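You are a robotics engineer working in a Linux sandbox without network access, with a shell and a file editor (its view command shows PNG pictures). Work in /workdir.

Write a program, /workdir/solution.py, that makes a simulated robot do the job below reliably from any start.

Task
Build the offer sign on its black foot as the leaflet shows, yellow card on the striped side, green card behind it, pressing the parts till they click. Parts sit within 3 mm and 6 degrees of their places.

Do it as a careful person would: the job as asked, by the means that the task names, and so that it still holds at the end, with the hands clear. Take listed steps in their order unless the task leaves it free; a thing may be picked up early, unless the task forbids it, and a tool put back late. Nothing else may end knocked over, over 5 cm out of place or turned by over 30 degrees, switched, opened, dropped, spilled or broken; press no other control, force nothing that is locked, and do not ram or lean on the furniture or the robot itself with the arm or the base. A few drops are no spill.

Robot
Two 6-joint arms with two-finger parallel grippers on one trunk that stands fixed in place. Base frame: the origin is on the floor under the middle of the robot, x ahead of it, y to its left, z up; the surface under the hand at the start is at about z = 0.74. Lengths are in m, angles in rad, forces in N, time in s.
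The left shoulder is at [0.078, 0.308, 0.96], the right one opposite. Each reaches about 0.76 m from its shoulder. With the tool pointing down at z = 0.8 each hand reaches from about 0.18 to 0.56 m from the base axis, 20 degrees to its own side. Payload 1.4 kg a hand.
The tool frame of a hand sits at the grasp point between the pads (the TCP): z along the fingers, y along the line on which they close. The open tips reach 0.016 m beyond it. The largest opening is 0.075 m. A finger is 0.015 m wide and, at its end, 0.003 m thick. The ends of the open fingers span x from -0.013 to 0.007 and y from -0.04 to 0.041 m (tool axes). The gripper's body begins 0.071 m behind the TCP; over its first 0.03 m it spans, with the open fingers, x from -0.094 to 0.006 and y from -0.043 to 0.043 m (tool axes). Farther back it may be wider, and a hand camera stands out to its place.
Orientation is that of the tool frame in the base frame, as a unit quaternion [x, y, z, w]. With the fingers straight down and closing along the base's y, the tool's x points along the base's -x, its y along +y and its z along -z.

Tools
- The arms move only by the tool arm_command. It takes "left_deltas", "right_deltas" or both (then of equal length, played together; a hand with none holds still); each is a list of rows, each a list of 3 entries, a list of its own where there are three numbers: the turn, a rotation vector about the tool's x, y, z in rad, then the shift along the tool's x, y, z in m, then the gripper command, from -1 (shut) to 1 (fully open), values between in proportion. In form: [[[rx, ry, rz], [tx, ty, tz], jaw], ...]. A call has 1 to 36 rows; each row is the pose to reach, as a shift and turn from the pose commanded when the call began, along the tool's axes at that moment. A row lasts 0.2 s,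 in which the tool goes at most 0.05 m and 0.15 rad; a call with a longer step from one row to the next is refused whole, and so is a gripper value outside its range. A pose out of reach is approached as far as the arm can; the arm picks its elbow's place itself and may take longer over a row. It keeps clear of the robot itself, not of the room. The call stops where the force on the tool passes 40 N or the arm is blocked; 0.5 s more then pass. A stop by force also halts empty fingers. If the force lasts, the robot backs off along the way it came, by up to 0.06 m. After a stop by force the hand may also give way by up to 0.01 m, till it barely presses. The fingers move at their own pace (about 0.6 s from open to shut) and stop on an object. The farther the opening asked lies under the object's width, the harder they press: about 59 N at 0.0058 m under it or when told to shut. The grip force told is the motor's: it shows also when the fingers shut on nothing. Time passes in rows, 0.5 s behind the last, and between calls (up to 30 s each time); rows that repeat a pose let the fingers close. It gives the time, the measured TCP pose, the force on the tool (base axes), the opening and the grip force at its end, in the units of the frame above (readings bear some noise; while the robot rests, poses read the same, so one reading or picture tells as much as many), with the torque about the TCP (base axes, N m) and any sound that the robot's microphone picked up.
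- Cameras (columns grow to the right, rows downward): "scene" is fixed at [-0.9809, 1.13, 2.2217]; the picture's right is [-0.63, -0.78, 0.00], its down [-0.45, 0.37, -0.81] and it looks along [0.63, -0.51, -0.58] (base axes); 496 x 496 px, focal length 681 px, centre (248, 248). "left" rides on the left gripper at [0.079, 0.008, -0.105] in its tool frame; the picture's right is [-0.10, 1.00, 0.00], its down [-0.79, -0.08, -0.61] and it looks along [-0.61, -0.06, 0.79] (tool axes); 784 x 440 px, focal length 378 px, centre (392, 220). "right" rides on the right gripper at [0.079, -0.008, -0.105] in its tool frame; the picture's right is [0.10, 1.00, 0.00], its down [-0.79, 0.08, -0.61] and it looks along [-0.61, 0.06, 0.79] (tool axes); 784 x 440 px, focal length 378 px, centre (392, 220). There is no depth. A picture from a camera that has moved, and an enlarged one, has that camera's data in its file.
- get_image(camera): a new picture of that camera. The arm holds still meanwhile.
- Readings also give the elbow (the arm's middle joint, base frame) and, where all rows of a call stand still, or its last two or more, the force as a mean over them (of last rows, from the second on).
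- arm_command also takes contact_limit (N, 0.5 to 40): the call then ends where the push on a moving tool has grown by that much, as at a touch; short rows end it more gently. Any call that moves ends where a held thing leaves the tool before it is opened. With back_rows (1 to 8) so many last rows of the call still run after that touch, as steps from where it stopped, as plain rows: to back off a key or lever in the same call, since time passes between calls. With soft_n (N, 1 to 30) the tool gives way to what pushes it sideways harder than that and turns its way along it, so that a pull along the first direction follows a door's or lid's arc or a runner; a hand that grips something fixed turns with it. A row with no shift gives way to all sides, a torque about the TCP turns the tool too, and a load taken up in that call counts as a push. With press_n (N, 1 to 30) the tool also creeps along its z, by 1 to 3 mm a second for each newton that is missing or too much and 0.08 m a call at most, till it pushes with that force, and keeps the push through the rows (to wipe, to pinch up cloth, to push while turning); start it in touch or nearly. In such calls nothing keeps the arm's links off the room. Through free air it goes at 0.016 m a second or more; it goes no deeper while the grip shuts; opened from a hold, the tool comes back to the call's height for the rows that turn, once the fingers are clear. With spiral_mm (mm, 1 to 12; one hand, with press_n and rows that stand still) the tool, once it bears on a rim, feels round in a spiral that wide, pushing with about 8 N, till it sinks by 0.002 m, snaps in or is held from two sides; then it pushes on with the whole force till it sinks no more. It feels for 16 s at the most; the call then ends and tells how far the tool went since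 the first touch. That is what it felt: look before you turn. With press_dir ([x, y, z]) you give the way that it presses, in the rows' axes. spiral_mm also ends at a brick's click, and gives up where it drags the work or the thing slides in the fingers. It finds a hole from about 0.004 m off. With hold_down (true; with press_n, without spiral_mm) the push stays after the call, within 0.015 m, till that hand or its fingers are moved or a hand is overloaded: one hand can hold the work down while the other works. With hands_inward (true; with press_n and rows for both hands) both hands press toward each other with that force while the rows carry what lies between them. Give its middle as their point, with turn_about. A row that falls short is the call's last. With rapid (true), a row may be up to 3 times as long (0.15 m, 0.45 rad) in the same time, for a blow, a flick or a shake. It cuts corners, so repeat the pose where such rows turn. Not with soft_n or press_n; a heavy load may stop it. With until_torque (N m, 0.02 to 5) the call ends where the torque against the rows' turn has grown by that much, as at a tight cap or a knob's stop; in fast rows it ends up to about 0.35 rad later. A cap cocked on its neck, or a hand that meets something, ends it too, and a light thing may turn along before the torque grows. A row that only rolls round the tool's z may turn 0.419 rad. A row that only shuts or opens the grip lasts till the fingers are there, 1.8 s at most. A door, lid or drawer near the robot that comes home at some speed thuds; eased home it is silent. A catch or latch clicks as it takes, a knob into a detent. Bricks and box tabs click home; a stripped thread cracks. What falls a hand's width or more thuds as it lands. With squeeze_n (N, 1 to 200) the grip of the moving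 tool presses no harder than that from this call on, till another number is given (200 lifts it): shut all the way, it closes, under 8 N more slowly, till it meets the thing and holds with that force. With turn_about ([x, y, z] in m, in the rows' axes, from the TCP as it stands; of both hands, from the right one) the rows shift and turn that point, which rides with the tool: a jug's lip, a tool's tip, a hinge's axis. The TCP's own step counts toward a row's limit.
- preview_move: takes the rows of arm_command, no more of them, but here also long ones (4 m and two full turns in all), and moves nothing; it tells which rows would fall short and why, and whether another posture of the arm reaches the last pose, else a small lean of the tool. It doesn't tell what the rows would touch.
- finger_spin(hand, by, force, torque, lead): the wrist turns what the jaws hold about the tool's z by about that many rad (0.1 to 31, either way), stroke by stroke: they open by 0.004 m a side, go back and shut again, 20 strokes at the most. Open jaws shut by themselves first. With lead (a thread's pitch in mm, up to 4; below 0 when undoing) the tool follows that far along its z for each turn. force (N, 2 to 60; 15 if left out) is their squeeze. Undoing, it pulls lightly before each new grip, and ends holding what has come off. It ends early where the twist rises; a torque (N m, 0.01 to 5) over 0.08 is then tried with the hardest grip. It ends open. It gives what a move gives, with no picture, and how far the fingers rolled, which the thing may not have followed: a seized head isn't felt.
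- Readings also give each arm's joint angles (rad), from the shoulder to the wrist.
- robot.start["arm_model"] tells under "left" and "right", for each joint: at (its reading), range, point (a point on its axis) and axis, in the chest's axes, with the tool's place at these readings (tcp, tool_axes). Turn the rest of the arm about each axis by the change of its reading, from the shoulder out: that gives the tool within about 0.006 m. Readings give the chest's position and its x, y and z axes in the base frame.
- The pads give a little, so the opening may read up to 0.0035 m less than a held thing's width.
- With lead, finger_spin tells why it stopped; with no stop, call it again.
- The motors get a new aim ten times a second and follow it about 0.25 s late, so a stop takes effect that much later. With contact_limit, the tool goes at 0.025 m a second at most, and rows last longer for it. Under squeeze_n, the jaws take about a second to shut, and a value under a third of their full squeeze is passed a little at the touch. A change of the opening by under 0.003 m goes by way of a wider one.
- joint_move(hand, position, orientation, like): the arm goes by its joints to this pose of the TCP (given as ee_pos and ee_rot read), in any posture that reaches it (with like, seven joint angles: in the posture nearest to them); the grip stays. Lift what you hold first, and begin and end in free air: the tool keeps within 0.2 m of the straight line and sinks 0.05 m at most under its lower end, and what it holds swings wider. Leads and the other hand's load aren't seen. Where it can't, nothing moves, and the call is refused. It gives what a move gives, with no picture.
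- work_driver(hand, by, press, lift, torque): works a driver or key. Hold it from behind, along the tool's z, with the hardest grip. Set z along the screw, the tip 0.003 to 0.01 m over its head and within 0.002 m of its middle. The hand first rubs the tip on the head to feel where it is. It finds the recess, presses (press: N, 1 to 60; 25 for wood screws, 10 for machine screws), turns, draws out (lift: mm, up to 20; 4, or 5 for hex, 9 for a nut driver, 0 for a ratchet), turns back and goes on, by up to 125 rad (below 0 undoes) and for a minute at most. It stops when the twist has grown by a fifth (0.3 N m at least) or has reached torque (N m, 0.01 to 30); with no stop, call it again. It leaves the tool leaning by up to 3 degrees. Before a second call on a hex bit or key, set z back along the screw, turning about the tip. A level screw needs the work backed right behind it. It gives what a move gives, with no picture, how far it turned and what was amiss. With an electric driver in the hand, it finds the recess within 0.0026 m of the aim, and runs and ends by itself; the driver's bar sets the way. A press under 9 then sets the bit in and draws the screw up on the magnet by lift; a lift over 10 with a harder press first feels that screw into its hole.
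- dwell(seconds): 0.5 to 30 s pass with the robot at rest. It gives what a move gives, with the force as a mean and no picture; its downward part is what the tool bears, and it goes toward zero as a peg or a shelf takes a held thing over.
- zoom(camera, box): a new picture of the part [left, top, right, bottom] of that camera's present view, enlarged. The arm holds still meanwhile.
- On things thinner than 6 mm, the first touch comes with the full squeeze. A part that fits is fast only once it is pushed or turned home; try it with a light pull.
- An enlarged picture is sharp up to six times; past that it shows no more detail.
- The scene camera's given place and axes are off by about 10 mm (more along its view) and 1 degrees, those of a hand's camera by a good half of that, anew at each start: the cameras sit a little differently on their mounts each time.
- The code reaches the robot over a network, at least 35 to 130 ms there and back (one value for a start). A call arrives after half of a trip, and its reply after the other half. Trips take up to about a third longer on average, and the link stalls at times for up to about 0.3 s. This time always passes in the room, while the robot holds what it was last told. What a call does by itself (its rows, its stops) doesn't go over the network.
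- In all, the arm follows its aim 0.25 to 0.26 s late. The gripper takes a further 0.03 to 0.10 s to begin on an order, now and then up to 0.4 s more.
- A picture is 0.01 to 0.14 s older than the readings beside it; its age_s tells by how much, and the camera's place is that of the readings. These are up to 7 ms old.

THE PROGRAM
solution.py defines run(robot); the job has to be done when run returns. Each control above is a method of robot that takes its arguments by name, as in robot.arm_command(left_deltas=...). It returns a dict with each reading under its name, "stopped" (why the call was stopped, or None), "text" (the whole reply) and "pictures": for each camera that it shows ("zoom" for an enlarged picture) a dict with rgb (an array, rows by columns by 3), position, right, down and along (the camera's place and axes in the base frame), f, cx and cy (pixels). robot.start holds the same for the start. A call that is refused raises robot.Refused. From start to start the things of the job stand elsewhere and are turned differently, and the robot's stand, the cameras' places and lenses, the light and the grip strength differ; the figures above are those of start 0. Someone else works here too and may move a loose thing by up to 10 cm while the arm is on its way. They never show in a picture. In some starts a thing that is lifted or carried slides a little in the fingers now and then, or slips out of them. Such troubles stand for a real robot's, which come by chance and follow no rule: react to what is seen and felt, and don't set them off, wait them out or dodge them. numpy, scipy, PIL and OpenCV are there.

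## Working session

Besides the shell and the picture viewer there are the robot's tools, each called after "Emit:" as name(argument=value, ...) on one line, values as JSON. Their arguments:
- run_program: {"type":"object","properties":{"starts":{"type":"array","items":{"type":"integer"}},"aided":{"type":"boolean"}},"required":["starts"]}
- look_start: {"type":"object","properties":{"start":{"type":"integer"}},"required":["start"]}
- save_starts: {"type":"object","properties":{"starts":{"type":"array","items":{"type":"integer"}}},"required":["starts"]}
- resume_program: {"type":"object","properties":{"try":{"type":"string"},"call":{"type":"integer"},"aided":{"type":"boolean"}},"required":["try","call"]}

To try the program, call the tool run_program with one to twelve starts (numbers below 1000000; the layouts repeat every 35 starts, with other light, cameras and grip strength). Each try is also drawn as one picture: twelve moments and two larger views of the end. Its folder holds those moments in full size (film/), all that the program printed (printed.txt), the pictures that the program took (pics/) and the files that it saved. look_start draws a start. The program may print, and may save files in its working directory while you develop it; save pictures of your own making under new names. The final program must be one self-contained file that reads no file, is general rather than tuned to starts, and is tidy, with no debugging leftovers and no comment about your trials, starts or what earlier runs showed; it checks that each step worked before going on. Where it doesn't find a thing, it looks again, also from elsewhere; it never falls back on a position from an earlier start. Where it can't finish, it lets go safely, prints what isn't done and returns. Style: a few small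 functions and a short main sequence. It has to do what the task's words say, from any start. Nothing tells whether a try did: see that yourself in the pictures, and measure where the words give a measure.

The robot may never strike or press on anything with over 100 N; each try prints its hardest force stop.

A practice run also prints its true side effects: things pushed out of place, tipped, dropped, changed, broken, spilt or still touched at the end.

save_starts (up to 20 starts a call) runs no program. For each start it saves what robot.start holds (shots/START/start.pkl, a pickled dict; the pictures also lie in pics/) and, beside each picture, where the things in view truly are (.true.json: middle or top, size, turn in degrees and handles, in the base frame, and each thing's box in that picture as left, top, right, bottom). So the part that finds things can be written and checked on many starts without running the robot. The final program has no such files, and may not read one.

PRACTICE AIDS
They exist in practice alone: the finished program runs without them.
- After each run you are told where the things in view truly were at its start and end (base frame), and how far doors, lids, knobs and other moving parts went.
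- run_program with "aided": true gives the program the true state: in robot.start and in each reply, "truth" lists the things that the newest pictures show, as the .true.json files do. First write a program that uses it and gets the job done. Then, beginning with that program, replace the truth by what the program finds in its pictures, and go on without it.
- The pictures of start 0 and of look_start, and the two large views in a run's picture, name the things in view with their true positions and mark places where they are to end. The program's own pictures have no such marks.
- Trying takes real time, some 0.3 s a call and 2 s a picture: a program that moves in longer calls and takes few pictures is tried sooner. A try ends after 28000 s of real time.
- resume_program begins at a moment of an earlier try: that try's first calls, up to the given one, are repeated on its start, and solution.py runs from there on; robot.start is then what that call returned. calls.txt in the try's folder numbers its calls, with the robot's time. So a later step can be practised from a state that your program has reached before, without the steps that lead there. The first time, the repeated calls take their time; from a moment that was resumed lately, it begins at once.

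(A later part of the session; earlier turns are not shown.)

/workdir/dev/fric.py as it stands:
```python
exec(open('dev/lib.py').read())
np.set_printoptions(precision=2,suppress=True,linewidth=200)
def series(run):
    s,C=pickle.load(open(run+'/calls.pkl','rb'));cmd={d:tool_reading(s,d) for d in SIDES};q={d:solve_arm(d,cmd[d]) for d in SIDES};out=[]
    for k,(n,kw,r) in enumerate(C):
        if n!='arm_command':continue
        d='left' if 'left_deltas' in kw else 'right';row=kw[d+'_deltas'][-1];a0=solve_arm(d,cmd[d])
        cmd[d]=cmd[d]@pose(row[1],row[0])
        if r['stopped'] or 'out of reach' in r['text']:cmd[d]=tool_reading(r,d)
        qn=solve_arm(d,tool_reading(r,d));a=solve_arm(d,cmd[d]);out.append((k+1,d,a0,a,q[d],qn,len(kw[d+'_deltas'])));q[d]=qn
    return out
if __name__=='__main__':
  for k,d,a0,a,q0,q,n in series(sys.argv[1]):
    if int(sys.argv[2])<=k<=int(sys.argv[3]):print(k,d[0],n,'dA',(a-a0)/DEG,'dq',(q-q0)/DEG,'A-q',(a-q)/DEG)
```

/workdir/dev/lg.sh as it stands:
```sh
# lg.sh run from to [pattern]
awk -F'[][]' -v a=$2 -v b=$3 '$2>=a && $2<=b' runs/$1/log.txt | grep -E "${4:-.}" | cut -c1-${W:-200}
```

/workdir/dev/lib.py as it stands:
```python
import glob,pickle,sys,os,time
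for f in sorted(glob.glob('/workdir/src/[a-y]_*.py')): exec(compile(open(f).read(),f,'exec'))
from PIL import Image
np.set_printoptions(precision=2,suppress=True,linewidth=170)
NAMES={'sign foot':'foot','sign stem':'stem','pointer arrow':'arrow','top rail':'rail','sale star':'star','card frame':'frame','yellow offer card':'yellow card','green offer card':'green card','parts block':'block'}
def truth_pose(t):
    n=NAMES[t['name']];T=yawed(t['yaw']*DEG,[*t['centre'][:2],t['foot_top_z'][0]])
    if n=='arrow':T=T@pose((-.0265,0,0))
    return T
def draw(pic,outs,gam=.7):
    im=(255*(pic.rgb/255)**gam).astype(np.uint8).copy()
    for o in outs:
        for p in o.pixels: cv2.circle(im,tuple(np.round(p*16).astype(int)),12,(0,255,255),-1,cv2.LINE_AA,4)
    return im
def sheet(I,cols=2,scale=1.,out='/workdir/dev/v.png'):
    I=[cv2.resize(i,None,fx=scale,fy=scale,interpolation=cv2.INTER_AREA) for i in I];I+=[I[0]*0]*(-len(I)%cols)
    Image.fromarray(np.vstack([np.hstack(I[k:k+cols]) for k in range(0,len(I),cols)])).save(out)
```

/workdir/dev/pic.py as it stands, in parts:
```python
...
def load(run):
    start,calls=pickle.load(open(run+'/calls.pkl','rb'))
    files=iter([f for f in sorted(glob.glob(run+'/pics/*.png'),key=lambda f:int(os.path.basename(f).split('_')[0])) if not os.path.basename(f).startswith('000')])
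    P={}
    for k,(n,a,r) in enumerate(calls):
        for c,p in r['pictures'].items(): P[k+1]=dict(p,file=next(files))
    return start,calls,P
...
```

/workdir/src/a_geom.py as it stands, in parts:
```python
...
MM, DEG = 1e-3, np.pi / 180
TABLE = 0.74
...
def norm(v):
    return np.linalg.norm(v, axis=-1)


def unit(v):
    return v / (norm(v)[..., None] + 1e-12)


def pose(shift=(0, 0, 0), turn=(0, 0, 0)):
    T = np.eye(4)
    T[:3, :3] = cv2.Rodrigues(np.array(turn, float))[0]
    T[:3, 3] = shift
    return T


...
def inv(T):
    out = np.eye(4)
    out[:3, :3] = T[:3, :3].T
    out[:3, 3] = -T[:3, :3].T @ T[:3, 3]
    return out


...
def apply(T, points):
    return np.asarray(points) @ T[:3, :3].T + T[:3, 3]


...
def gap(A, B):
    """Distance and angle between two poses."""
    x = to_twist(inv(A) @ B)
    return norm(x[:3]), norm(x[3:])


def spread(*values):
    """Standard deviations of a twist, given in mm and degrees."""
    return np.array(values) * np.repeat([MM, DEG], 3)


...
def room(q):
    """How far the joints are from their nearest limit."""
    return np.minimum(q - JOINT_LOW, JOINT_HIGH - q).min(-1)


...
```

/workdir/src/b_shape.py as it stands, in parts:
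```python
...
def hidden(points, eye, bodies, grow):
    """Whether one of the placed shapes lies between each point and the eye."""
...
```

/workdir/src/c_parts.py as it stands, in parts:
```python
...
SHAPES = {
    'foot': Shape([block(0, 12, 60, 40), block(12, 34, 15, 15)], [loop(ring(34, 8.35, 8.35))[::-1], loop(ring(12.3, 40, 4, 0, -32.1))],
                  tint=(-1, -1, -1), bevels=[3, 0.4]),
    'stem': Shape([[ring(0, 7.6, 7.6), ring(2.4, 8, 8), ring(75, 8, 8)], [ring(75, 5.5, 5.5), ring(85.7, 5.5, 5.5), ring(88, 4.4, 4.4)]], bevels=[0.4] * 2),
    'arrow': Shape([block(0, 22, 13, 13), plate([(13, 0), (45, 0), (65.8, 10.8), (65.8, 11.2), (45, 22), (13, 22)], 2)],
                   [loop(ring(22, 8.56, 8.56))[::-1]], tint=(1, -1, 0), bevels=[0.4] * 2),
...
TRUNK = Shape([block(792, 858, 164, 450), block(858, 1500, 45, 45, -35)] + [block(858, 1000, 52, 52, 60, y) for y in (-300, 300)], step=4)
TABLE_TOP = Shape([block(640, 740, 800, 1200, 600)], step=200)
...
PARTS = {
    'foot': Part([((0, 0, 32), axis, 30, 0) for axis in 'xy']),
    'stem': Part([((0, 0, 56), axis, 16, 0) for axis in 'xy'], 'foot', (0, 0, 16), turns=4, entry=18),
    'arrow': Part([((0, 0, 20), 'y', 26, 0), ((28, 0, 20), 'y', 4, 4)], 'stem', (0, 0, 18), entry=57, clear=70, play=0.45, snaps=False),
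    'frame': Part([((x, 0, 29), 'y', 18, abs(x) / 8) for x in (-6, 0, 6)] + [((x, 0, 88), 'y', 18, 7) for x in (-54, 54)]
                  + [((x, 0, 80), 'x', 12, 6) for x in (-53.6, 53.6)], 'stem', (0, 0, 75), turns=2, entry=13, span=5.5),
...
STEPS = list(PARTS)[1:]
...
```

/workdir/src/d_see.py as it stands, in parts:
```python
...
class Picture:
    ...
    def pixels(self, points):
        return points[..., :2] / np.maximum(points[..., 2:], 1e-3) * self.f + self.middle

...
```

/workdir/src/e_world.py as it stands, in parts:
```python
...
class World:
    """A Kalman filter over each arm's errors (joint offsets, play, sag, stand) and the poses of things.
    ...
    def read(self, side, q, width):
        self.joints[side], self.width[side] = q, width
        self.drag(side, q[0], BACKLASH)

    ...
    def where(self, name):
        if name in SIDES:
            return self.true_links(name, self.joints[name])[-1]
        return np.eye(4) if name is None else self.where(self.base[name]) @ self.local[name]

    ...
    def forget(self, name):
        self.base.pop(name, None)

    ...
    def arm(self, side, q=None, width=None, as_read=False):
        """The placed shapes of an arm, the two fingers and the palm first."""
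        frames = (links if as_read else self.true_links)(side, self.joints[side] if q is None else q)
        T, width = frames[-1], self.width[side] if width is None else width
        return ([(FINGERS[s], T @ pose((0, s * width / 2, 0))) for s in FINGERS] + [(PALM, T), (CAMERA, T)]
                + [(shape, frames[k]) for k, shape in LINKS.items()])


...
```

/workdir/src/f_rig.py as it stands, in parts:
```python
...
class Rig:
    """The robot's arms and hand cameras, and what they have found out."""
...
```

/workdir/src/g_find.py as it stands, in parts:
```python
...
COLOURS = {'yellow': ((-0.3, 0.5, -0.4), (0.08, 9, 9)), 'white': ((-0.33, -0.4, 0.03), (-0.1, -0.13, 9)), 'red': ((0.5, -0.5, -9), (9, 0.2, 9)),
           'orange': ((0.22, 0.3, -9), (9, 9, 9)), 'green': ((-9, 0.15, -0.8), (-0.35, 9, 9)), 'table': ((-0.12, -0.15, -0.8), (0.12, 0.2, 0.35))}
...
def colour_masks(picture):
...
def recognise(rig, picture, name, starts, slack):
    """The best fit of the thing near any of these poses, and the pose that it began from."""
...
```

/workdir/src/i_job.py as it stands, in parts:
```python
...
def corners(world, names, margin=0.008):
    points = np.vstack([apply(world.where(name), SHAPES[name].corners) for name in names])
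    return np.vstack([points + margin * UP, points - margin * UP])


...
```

Emit:
run_program(starts=[0,8,13,24], aided=true)

```text
start 0: the program ran to its end; ended at 210 s after 152 calls; force stops 0; side effects: none; picture: runs/036_start0/film.png
truly, at the start (base frame, m): sign foot middle [0.512, -0.103, 0.757], turned -85.0 degrees; pointer arrow middle [0.318, -0.083, 0.751], turned -31.0 degrees; green offer card middle [0.465, 0.056, 0.782], turned -94.0 degrees; yellow offer card middle [0.51, 0.053, 0.782], turned -94.0 degrees; sign stem middle [0.348, -0.148, 0.784], turned -128.0 degrees; card frame middle [0.573, 0.049, 0.817], turned -94.0 degrees; top rail middle [0.415, -0.098, 0.75], turned 74.0 degrees; sale star middle [0.378, 0.002, 0.771], turned -163.0 degrees; parts block middle [0.523, 0.052, 0.758], turned -94.0 degrees; number two block middle [0.56, -0.444, 0.756], turned -85.0 degrees; number three block middle [0.632, -0.444, 0.756], turned -91.0 degrees; number nine block middle [0.56, -0.507, 0.756], turned -94.0 degrees
truly, at the end (base frame, m): sign foot middle [0.512, -0.103, 0.757], turned -85.0 degrees; pointer arrow middle [0.433, -0.148, 0.753], turned -166.0 degrees; green offer card middle [0.359, -0.061, 0.757], turned -143.0 degrees; yellow offer card middle [0.618, -0.012, 0.758], turned -98.0 degrees; sign stem middle [0.375, -0.164, 0.748], turned 141.0 degrees; card frame middle [0.366, 0.04, 0.752], turned -95.0 degrees; top rail middle [0.388, -0.086, 0.75], turned 41.0 degrees; sale star middle [0.612, -0.076, 0.746], turned -129.0 degrees; number two block middle [0.56, -0.444, 0.756], turned -85.0 degrees; parts block middle [0.523, 0.052, 0.758], turned -94.0 degrees; number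 nine block middle [0.56, -0.507, 0.756], turned -94.0 degrees; number seven block middle [0.56, -0.57, 0.756], turned -99.0 degrees

start 8: the program ran to its end; ended at 238 s after 178 calls; force stops 0; side effects: none; picture: runs/036_start8/film.png
truly, at the start (base frame, m): sign foot middle [0.45, -0.014, 0.757], turned -152.0 degrees; pointer arrow middle [0.299, 0.029, 0.751], turned 27.0 degrees; green offer card middle [0.393, 0.166, 0.782], turned -99.0 degrees; yellow offer card middle [0.437, 0.159, 0.782], turned -99.0 degrees; sign stem middle [0.491, -0.138, 0.784], turned -124.0 degrees; card frame middle [0.5, 0.149, 0.817], turned -99.0 degrees; top rail middle [0.354, -0.152, 0.75], turned -176.0 degrees; sale star middle [0.313, 0.239, 0.771], turned 29.0 degrees; number nine block middle [0.51, -0.407, 0.756], turned -94.0 degrees; number seven block middle [0.51, -0.47, 0.756], turned -99.0 degrees; offer sign leaflet middle [0.696, -0.068, 0.873], turned -103.0 degrees; number eight block middle [0.654, -0.344, 0.756], turned -91.0 degrees; number one block middle [0.582, -0.47, 0.756], turned -83.0 degrees; parts block middle [0.45, 0.157, 0.758], turned -99.0 degrees
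truly, at the end (base frame, m): sign foot middle [0.45, -0.014, 0.757], turned -152.0 degrees; pointer arrow middle [0.36, 0.085, 0.753], turned -22.0 degrees; green offer card middle [0.518, -0.047, 0.755], turned -87.0 degrees; yellow offer card middle [0.443, 0.058, 0.763], turned -18.0 degrees; sign stem middle [0.454, -0.112, 0.748], turned -93.0 degrees; card frame middle [0.545, -0.002, 0.759], turned -98.0 degrees; top rail middle [0.435, -0.091, 0.75], turned 179.0 degrees; sale star middle [0.449, 0.075, 0.756], turned -89.0 degrees; parts block middle [0.45, 0.157, 0.758], turned -99.0 degrees; number nine block middle [0.51, -0.407, 0.756], turned -94.0 degrees; number seven block middle [0.51, -0.47, 0.756], turned -99.0 degrees; number two block middle [0.51, -0.344, 0.756], turned -85.0 degrees; number six block middle [0.582, -0.407, 0.756], turned -94.0 degrees; number one block middle [0.582, -0.47, 0.756], turned -83.0 degrees; number three block middle [0.582, -0.344, 0.756], turned -91.0 degrees

start 13: the program ran to its end; ended at 67 s after 49 calls; force stops 0; side effects: sg arrow is still touched; picture: runs/036_start13/film.png
truly, at the start (base frame, m): sign foot middle [0.366, -0.158, 0.757], turned -166.0 degrees; pointer arrow middle [0.255, 0.003, 0.751], turned 14.0 degrees; green offer card middle [0.42, -0.009, 0.782], turned -93.0 degrees; yellow offer card middle [0.465, -0.011, 0.782], turned -93.0 degrees; sign stem middle [0.341, -0.265, 0.784], turned -109.0 degrees; card frame middle [0.529, -0.015, 0.817], turned -93.0 degrees; top rail middle [0.48, -0.301, 0.75], turned 161.0 degrees; sale star middle [0.235, -0.207, 0.771], turned -113.0 degrees; number nine block middle [0.51, -0.557, 0.756],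 turned -94.0 degrees; number three block middle [0.582, -0.494, 0.756], turned -91.0 degrees; parts block middle [0.479, -0.012, 0.758], turned -93.0 degrees; number seven block middle [0.51, -0.62, 0.756], turned -99.0 degrees; number six block middle [0.582, -0.557, 0.756], turned -94.0 degrees
truly, at the end (base frame, m): sign foot middle [0.366, -0.158, 0.757], turned -166.0 degrees; pointer arrow middle [0.284, -0.056, 0.85], turned 62.0 degrees; green offer card middle [0.42, -0.009, 0.782], turned -93.0 degrees; yellow offer card middle [0.465, -0.011, 0.782], turned -93.0 degrees; sign stem middle [0.319, -0.276, 0.748], turned 129.0 degrees; card frame middle [0.529, -0.015, 0.817], turned -93.0 degrees; top rail middle [0.48, -0.301, 0.75], turned 161.0 degrees; sale star middle [0.235, -0.207, 0.771], turned -113.0 degrees; parts block middle [0.479, -0.012, 0.758], turned -93.0 degrees; number two block middle [0.51, -0.494, 0.756], turned -85.0 degrees; number nine block middle [0.51, -0.557, 0.756], turned -94.0 degrees; number seven block middle [0.51, -0.62, 0.756], turned -99.0 degrees; number three block middle [0.582, -0.494, 0.756], turned -91.0 degrees; number six block middle [0.582, -0.557, 0.756], turned -94.0 degrees
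CRASH ].mate) @ raised(PARTS[name].seat, height)
           ~~~~~~~~~~~^^^^^^^^^^^^^^^^^^
  File "solution.py", line 608, in where
    return np.eye(4) if name is None else self.where(self.base[name]) @ self.local[name]
                                                     ~~~~~~~~~^^^^^^
KeyError: 'stem'

start 24: the program ran to its end; ended at 222 s after 172 calls; force stops 0; side effects: sg card yellow on the floor; sg star is still touched; sg stem was dropped, not set down; sg frame was dropped, not set down; picture: runs/036_start24/film.png
truly, at the start (base frame, m): sign foot middle [0.5, -0.088, 0.757], turned -58.0 degrees; pointer arrow middle [0.363, 0.064, 0.751], turned 33.0 degrees; green offer card middle [0.463, 0.078, 0.782], turned -93.0 degrees; yellow offer card middle [0.508, 0.076, 0.782], turned -93.0 degrees; sign stem middle [0.487, -0.193, 0.784], turned -61.0 degrees; card frame middle [0.572, 0.073, 0.817], turned -93.0 degrees; top rail middle [0.326, -0.234, 0.75], turned -83.0 degrees; sale star middle [0.377, -0.116, 0.771], turned -148.0 degrees; parts block middle [0.522, 0.075, 0.758], turned -93.0 degrees; number two block middle [0.61, -0.444, 0.756], turned -85.0 degrees
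truly, at the end (base frame, m): sign foot middle [0.5, -0.088, 0.757], turned -58.0 degrees; pointer arrow middle [0.608, -0.056, 0.751], turned -111.0 degrees; green offer card middle [0.42, 0.013, 0.756], turned -82.0 degrees; yellow offer card middle [0.493, 0.191, 0.001], turned 108.0 degrees; sign stem middle [0.445, -0.15, 0.753], turned -68.0 degrees; card frame middle [0.418, -0.174, 0.762], turned -23.0 degrees; top rail middle [0.425, -0.213, 0.761], turned -78.0 degrees; parts block middle [0.522, 0.075, 0.758], turned -93.0 degrees
```

```bash
cd /workdir && cat > /tmp/a.py <<'E'
exec(open('dev/lib.py').read())
I=[]
for s in (0,8,24):
    D=pickle.load(open(f'runs/036_start{s}/drops.pkl','rb'))
    for d in D[:2]:I.append(np.ascontiguousarray(d['full']['rgb'][::-1,::-1]))
    print(s,{n:(t['tilt'],t['foot_top_z']) for n,t in D[0]['truth'].items()})
sheet(I)
E
python3 /tmp/a.py; python3 dev/sum.py 4 | cut -c1-300
```

```text
0 {'foot': (0, [0.74, 0.774]), 'arrow': (90, [0.74, 0.766]), 'green card': (78, [0.739, 0.774]), 'yellow card': (66, [0.739, 0.776]), 'stem': (90, [0.74, 0.756]), 'frame': (90, [0.74, 0.765]), 'rail': (0, [0.74, 0.761]), 'star': (97, [0.734, 0.758]), 'block': (0, [0.74, 0.777])}
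8 {'foot': (0, [0.74, 0.774]), 'arrow': (90, [0.74, 0.766]), 'green card': (97, [0.747, 0.764]), 'yellow card': (73, [0.752, 0.774]), 'stem': (90, [0.74, 0.756]), 'frame': (96, [0.739, 0.778]), 'rail': (0, [0.74, 0.761]), 'star': (85, [0.732, 0.78]), 'block': (0, [0.74, 0.777])}
24 {'foot': (0, [0.74, 0.774]), 'arrow': (180, [0.74, 0.762]), 'green card': (115, [0.74, 0.773]), 'yellow card': (90, [0.0, 0.002]), 'stem': (83, [0.74, 0.766]), 'frame': (102, [0.738, 0.786]), 'rail': (10, [0.74, 0.782]), 'star': (95, [0.134, 0.155]), 'block': (0, [0.74, 0.777])}
036_start0 ~arrow@37 
   <48 None ['heard: thud']> 
   <52 TROUBLE rail the rail is not where it was> 
   <70 None ['heard: thud']> ~green@76 
   <115 None ['heard: thud']> | 152 calls cpu 24
036_start13 ~stem@29 
   <49 None ['left hand out of reach, approached as far as the arm can: row 8 (row 8: joint 6 at its end (1 is at the shoulder); short by 0.006 m and 0.> 
   <49 TROUBLE arrow the left arm was stopped: out of reach> !!<run_path>.Trouble: the left arm was stopped: out of reach !!KeyError: 'stem' | 49 calls cpu 16
036_start24 
   <34 None ['heard: thud']> 
   <54 None ['heard: thud']> 
   <83 None ['heard: thud, thud']> 
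   <114 None ['heard: thud, thud']> | 172 calls cpu 26
036_start8 
   <38 None ['heard: thud']> 
   <57 None ['heard: thud']> 
   <76 None ['heard: thud']> 
   <107 None ['heard: thud']> 
   <107 TROUBLE green card the left arm cannot reach there> 
   <137 None ['heard: thud']> | 178 calls cpu 31
```

View /workdir/dev/v.png

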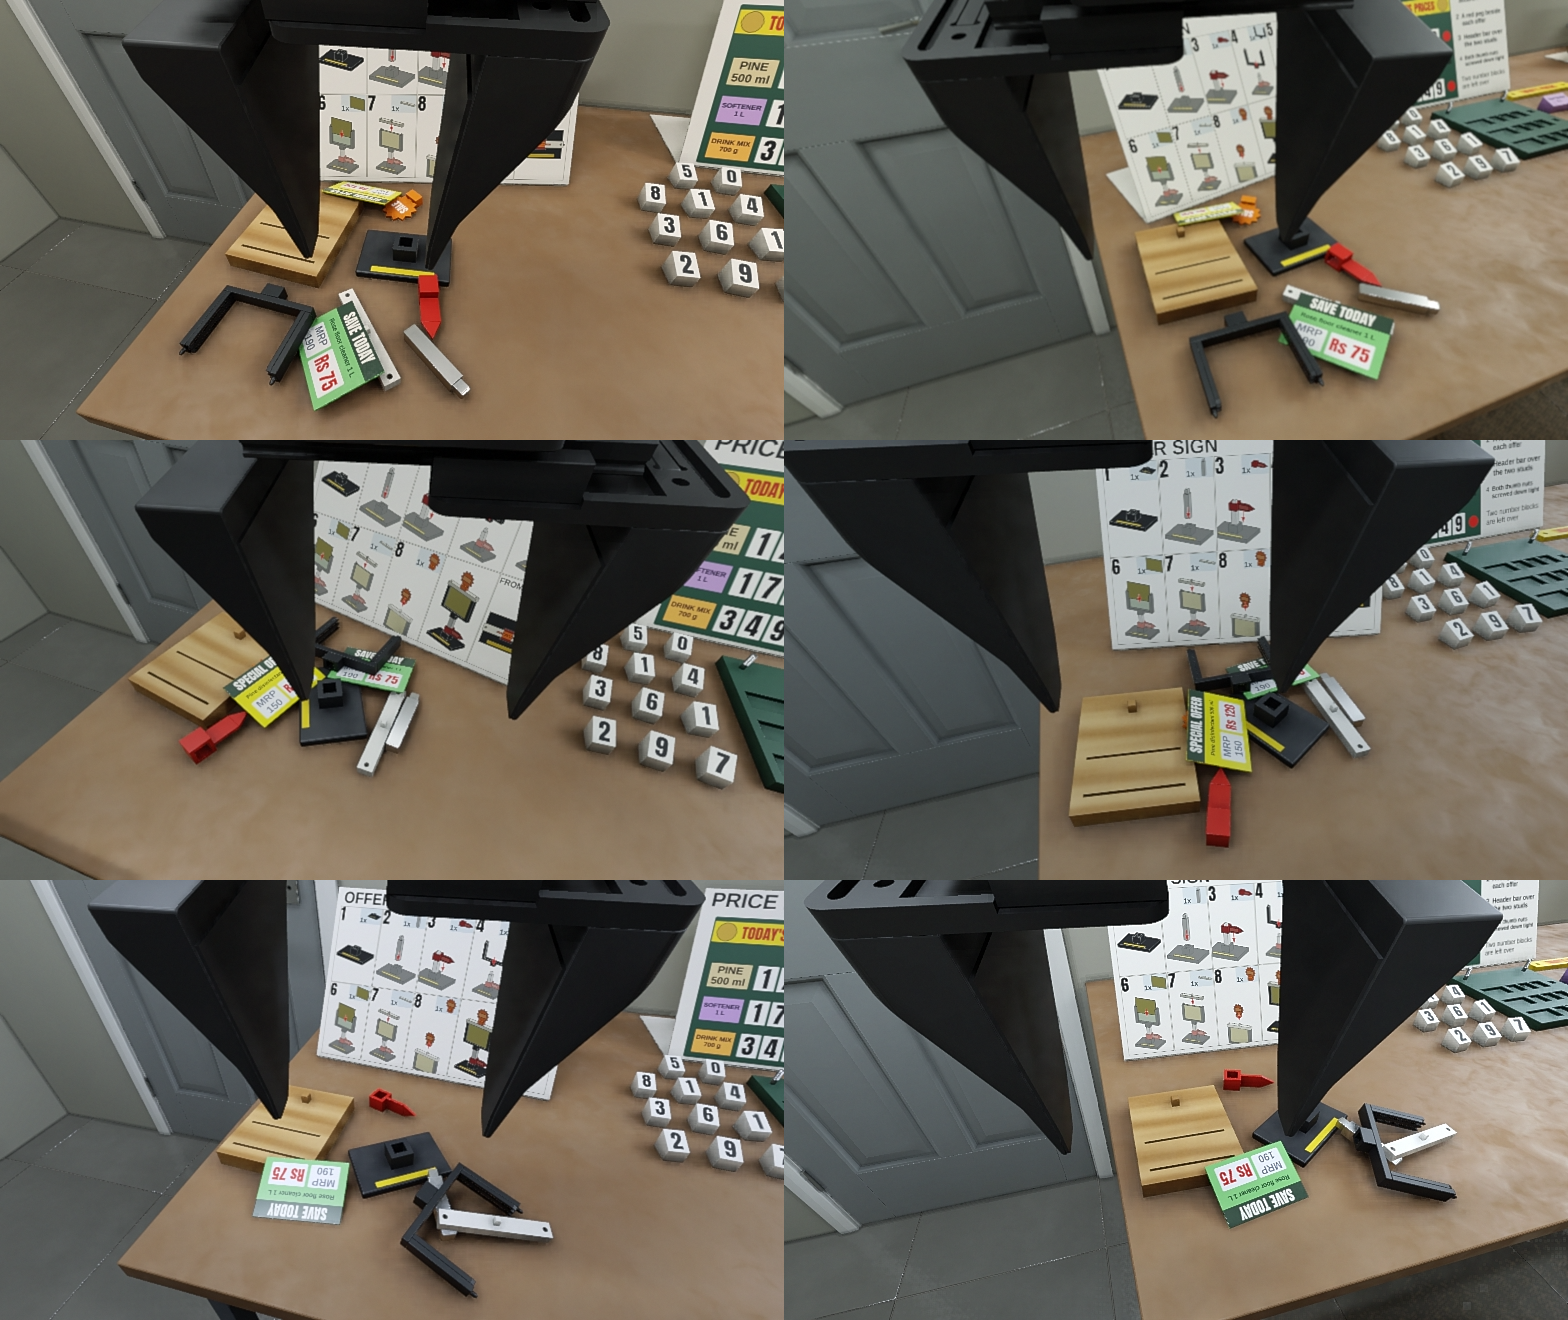

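```bash
cd /workdir && cat > /tmp/a.py <<'E'
exec(open('dev/lib.py').read())
COLOURS['pale']=((-0.4,-0.5,-0.75),(-0.1,-0.13,9));COLOURS['black']=((-0.6,-0.7,-9),(-0.05,-0.1,-0.55))
C={'pale':(150,150,255),'white':(255,255,255),'black':(120,0,120),'yellow':(255,255,0),'red':(255,0,0),'orange':(255,140,0),'green':(0,255,0)}
I=[]
for s,k in ((0,0),(8,1),(24,2),(0,3)):
    D=pickle.load(open(f'runs/036_start{s}/drops.pkl','rb'));d=D[k]
    p=Picture(d['side'],d['full']);m=colour_masks(p);im=np.zeros(p.rgb.shape,np.uint8);im[m['table']]=(70,50,30)
    for c in ('pale','black','white','yellow','red','orange','green'):im[m[c]]=C[c]
    I+=[np.ascontiguousarray(d['full']['rgb'][::-1,::-1][140:]),np.ascontiguousarray(im[::-1,::-1][140:])]
sheet(I)
E
python3 /tmp/a.py; W=200 sh dev/lg.sh 036_start13 44 49 'path|TEXT'; python3 dev/fric.py runs/036_start13 44 49; python3 -c "
import pickle
s,C=pickle.load(open('runs/036_start13/calls.pkl','rb'));print(C[48][2]['left_joint angles'],C[48][2]['text'][-330:], s['arm_model']['left'])" | cut -c1-1500
```

```text
[48]   path left 0 169 0.0
[49] TEXT None ['left hand out of reach, approached as far as the arm can: row 8 (row 8: joint 6 at its end (1 is at the shoulder); short by 0.006 m and 0.052 rad)']
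44 l 1 dA [ 0.29  0.07 -0.15  0.03 -0.02 -0.15] dq [ 0.22  0.26 -0.25  0.04  0.01 -0.23] A-q [ 0.14  0.33 -0.47  0.19 -0.04 -0.2 ]
45 l 4 dA [0. 0. 0. 0. 0. 0.] dq [ 0.19  0.3  -0.59  0.4  -0.09 -0.21] A-q [-0.05  0.03  0.12 -0.21  0.04  0.01]
46 l 6 dA [ 0.05 -4.3  -1.12  5.5  -0.04 -0.01] dq [-0.02 -4.04 -0.41  4.79  0.09  0.1 ] A-q [ 0.02 -0.23 -0.6   0.5  -0.09 -0.1 ]
49 l 13 dA [ -1.68 -18.21  15.81 -28.17  -1.22  52.23] dq [ -1.66 -18.44  15.22 -27.67  -1.31  52.13] A-q [0. 0. 0. 0. 0. 0.]
[0.897, 0.326, 0.0, 2.107, 0.23, 1.311, 2.051] 0.02]
right_gripper_width: 0.0745
right_grasp_force: 0.0
right_joint angles: [-0.637, -0.131, 0.0, 1.723, 1.51, 1.316, -1.417]
right_elbow: [0.0473, -0.2887, 1.2221]
left joints allow a turn about the tool's z of: [4.189, 0.0]
chest position: [0.0002, -0.0001, 0.96]
chest axes: [[1.0, 0.0, 0.0], [0.0, 1.0, 0.0], [0.0, 0.0, 1.0]] {'at': [-0.21782, 0.122, 0.0, 1.77325, 1.25088, 1.58284, -0.21852], 'range': [[-2.58309, 3.01942], [-1.53589, 2.05949], [0.0, 0.0], [0.03491, 3.05433], [-1.53589, 1.53589], [0.03491, 3.10669], [-2.05949, 2.05949]], 'point': [[0.06, 0.3, -0.0409], [0.0795, 0.3043, 0.0], [0.0795, 0.3043, 0.0], [0.1109, 0.3112, 0.262], [0.3563, 0.3656, 0.2408], [0.3945, 0.3741, 0.1666], [0.3557, 0.3659, 0.1315]], 'axis': [[0.0, 0.0, -1.0], [-0.2162, 0.9764, 0.0], [0.0, 0.0, 0.0], [-0.2162, 0.9764, 0.0], [-0.2162, 0.9764, 0.0], [0.9763, 0.2162, -0.0045], [0.007, -0.0108, 0.9999]], 'slides': [False, False, False, False, False, False, False], 'tcp': [0.3108, 0.3673, 0.0008], 'tool_axes': [[-1.0, 0.0006, 0.007], [0.0006, 0.9999, 0.0108], [-0.007, 0.0108, -0.9999]]}
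```

View /workdir/dev/v.png

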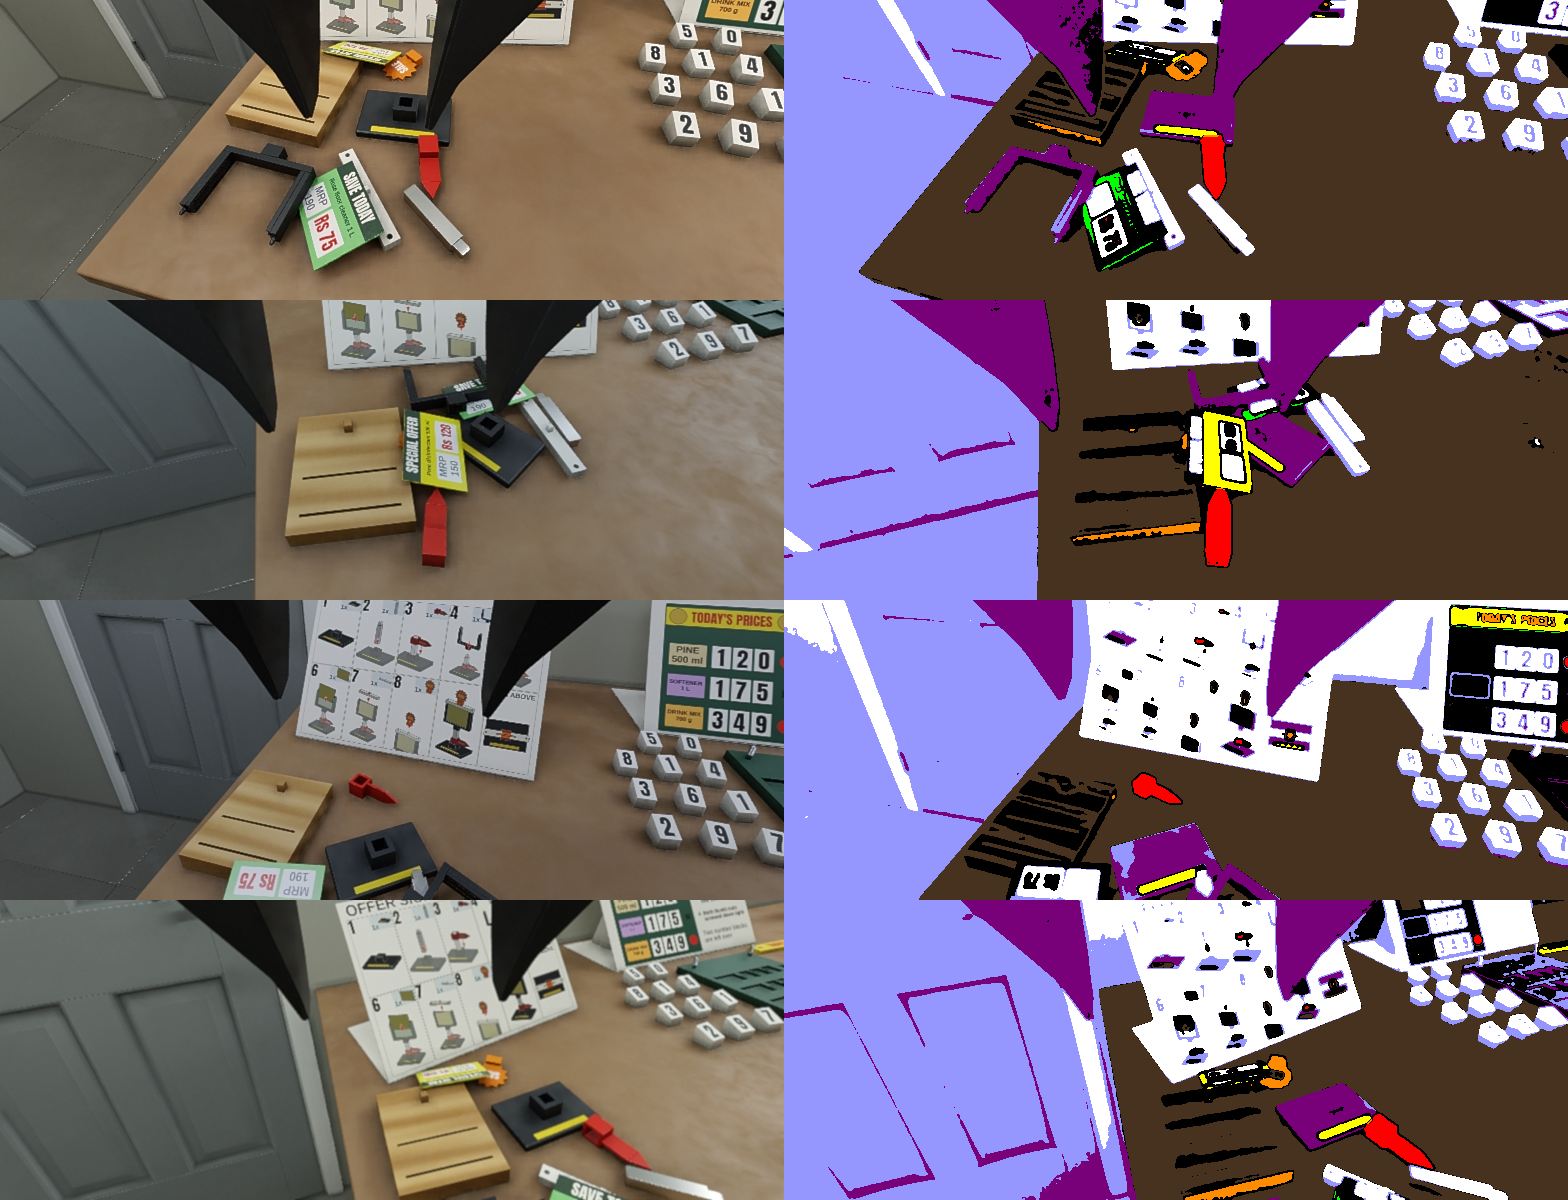

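```bash
cd /workdir && cat > dev/fall.py <<'E'
def ground_points(camera, picture, pixels, height=0.0):
    """Where the rays through these pixels come down to this height over the table."""
    rays = picture.rays(pixels) @ camera[:3, :3].T
    return camera[:3, 3] + rays * (TABLE + height - camera[2, 3]) / np.minimum(rays[..., 2:], -0.01)


def strays(rig, picture, masks, name, near):
    """The pixels of the largest patches near that place that are neither bare table nor a known thing."""
    world, square = rig.world, np.ones((3, 3))
    camera, bare = world.where(picture.side + ' camera'), masks['table'].astype(np.uint8)
    top = cv2.fillConvexPoly(np.zeros_like(bare), cv2.convexHull(np.argwhere(cv2.erode(bare, square, iterations=4))[:, ::-1].astype(np.int32)), 1)
    y, x = np.nonzero(top > bare)
    points, scene = ground_points(camera, picture, np.c_[x, y]), world.scene()
    keep = norm(points[:, :2] - near[:2]) < 0.25
    for thing, T in scene.items():
        own = masks[HUES[name]][y, x] & (thing == 'block' or thing == 'foot' and name != 'frame')
        keep[keep & ~own] = ~hidden(points[keep & ~own], camera[:3, 3], [(SHAPES[thing], T)], 3 * MM)
    keep[keep] = ~hidden(points[keep], camera[:3, 3], world.arm('left') + world.arm('right') + rig.room[2:], 2 * MM)
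    mask = np.zeros_like(bare)
    mask[y[keep], x[keep]] = 1
    mask = cv2.morphologyEx(mask, cv2.MORPH_OPEN, square)
    count, labels = cv2.connectedComponents(cv2.dilate(mask, square, iterations=3))
    found = [np.argwhere((labels == k) & (mask > 0))[:, ::-1] for k in range(1, count)]
    return sorted([patch for patch in found if len(patch) > 120], key=lambda patch: norm(ground_points(camera, picture, patch.mean(0))[:2] - near[:2]) - 0.003 * len(patch) ** 0.5)[:3]


def lying_poses(rig, picture, masks, name, patch):
    """Poses, found by a random search, in which the part would cover the patch and no bare table."""
    shape, random, camera = SHAPES[name], np.random.default_rng(0), rig.world.where(picture.side + ' camera')
    dots = np.vstack([shape.corners[ConvexHull(shape.corners).vertices], random.choice(shape.dots, 50)]) - shape.centre
    ways = np.array([(np.cos(a), np.sin(a)) for a in np.arange(24) * 15 * DEG]).T
    extents = random.choice(patch, 60) @ ways
    inland = cv2.distanceTransform(cv2.erode(masks['table'].astype(np.uint8), np.ones((2, 2))), cv2.DIST_L2, 3)

    def judge(guesses):
        turned = dots @ Rotation.from_quat(guesses[:, :4]).as_matrix().transpose(0, 2, 1)
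        height = -turned[..., 2:].min(1)
        middles = ground_points(camera, picture, guesses[:, 4:], height)
        at = picture.pixels(apply(inv(camera), turned + middles[:, None])).clip(0, picture.size - 1)
        spilt = inland[at[..., 1].astype(int), at[..., 0].astype(int)]
        left_out = (extents - (at @ ways).max(1)[:, None]).max(2)
        return spilt.clip(0, 15).mean(1) + 2 * left_out.clip(0, 15).mean(1) + 4 * height[:, 0], middles
    guesses = np.c_[unit(random.normal(size=(1500, 4))), random.normal(patch.mean(0), 10, (1500, 2))]
    costs = judge(guesses)[0]
    for step in np.geomspace(1, 0.08, 70):
        trials = guesses + step * random.normal(size=guesses.shape) * (0.12, 0.12, 0.12, 0.12, 8, 8)
        trial_costs = judge(trials)[0]
        guesses, costs = np.where((trial_costs < costs)[:, None], trials, guesses), np.minimum(costs, trial_costs)
        best = np.argsort(costs)[:max(150, int(0.95 * len(costs)))]
        guesses, costs = guesses[best], costs[best]
    poses = []
    for guess, middle in zip(guesses, judge(guesses)[1]):
        T = pose(middle, Rotation.from_quat(guess[:4]).as_rotvec()) @ pose(-shape.centre)
        if len(poses) < 40 and all(gap(T @ turn, other)[1] > 8 * DEG for other in poses for turn in PARTS[name].turns):
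            poses.append(T)
    return poses
E
cat > dev/falltest.py <<'E'
exec(open('dev/lib.py').read())
from scipy.spatial import ConvexHull
log=show=lambda *a:None
if 'strays' not in globals():
    exec(open('dev/fall.py').read())
    COLOURS['black']=((-0.6,-0.7,-9),(-0.05,-0.1,-0.55))
    HUES={'stem':'white','rail':'white','green card':'white','yellow card':'white','arrow':'red','star':'orange','frame':'black'}
I=[]
for s,k,name in [(0,0,'stem'),(0,1,'frame'),(0,0,'star'),(0,1,'green card'),(8,0,'arrow'),(8,1,'yellow card'),(24,0,'green card'),(24,1,'arrow'),(24,1,'frame'),(24,0,'rail'),(24,1,'green card'),(0,1,'yellow card')]:
    d=pickle.load(open(f'runs/036_start{s}/drops.pkl','rb'))[k];rig=Rig.__new__(Rig);rig.world=World();vars(rig.world).update(d['world']);rig.room=[(TABLE_TOP,np.eye(4)),(TRUNK,np.eye(4))];W=rig.world
    for n in STEPS:W.forget(n)
    p=Picture(d['side'],d['full']);m=colour_masks(p);t=d['truth'][name];c=np.array(t['centre']);t0=time.time();cam=W.where(p.side+' camera')
    P=strays(rig,p,m,name,c)[:1]
    if not P:print(name,'no patch');continue
    rad=SHAPES[name].radius;patch=P[0];patch=patch[norm(ground_points(cam,p,patch,c[2]-TABLE)-c)<rad*1.05]
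    if len(patch)<50:print(name,'small');continue
    starts=lying_poses(rig,p,m,name,patch);t1=time.time()
    z=Picture(d['side'],d['zooms'][name]);sl=spread(6,6,8,6,6,6)
    fit,T=recognise(rig,z,name,starts,sl)
    if not fit:print(name,'no fit');continue
    F=cam@fit.T;print(s,k,name,len(starts),f'{t1-t0:.1f}s {time.time()-t1:.1f}s q{fit.quality:.2f} sh{fit.share:.2f} rank',[i for i,x in enumerate(starts) if x is T],'tilt',round(np.arccos(F[2,2])/DEG),t['tilt'],((apply(F,SHAPES[name].centre)-c)/MM).round())
    I.append(np.ascontiguousarray(draw(z,[fit.outline])[::-1,::-1]))
sheet(I,3,0.65)
E
python3 dev/falltest.py
```

```text
stem no patch
frame no patch
star no patch
green card no patch
arrow no patch
8 1 yellow card 40 0.7s 2.2s q0.45 sh0.96 rank [31] tilt 76 73 [-28.  14.  28.]
green card no patch
arrow no patch
frame no patch
rail no patch
green card no patch
yellow card no patch
```

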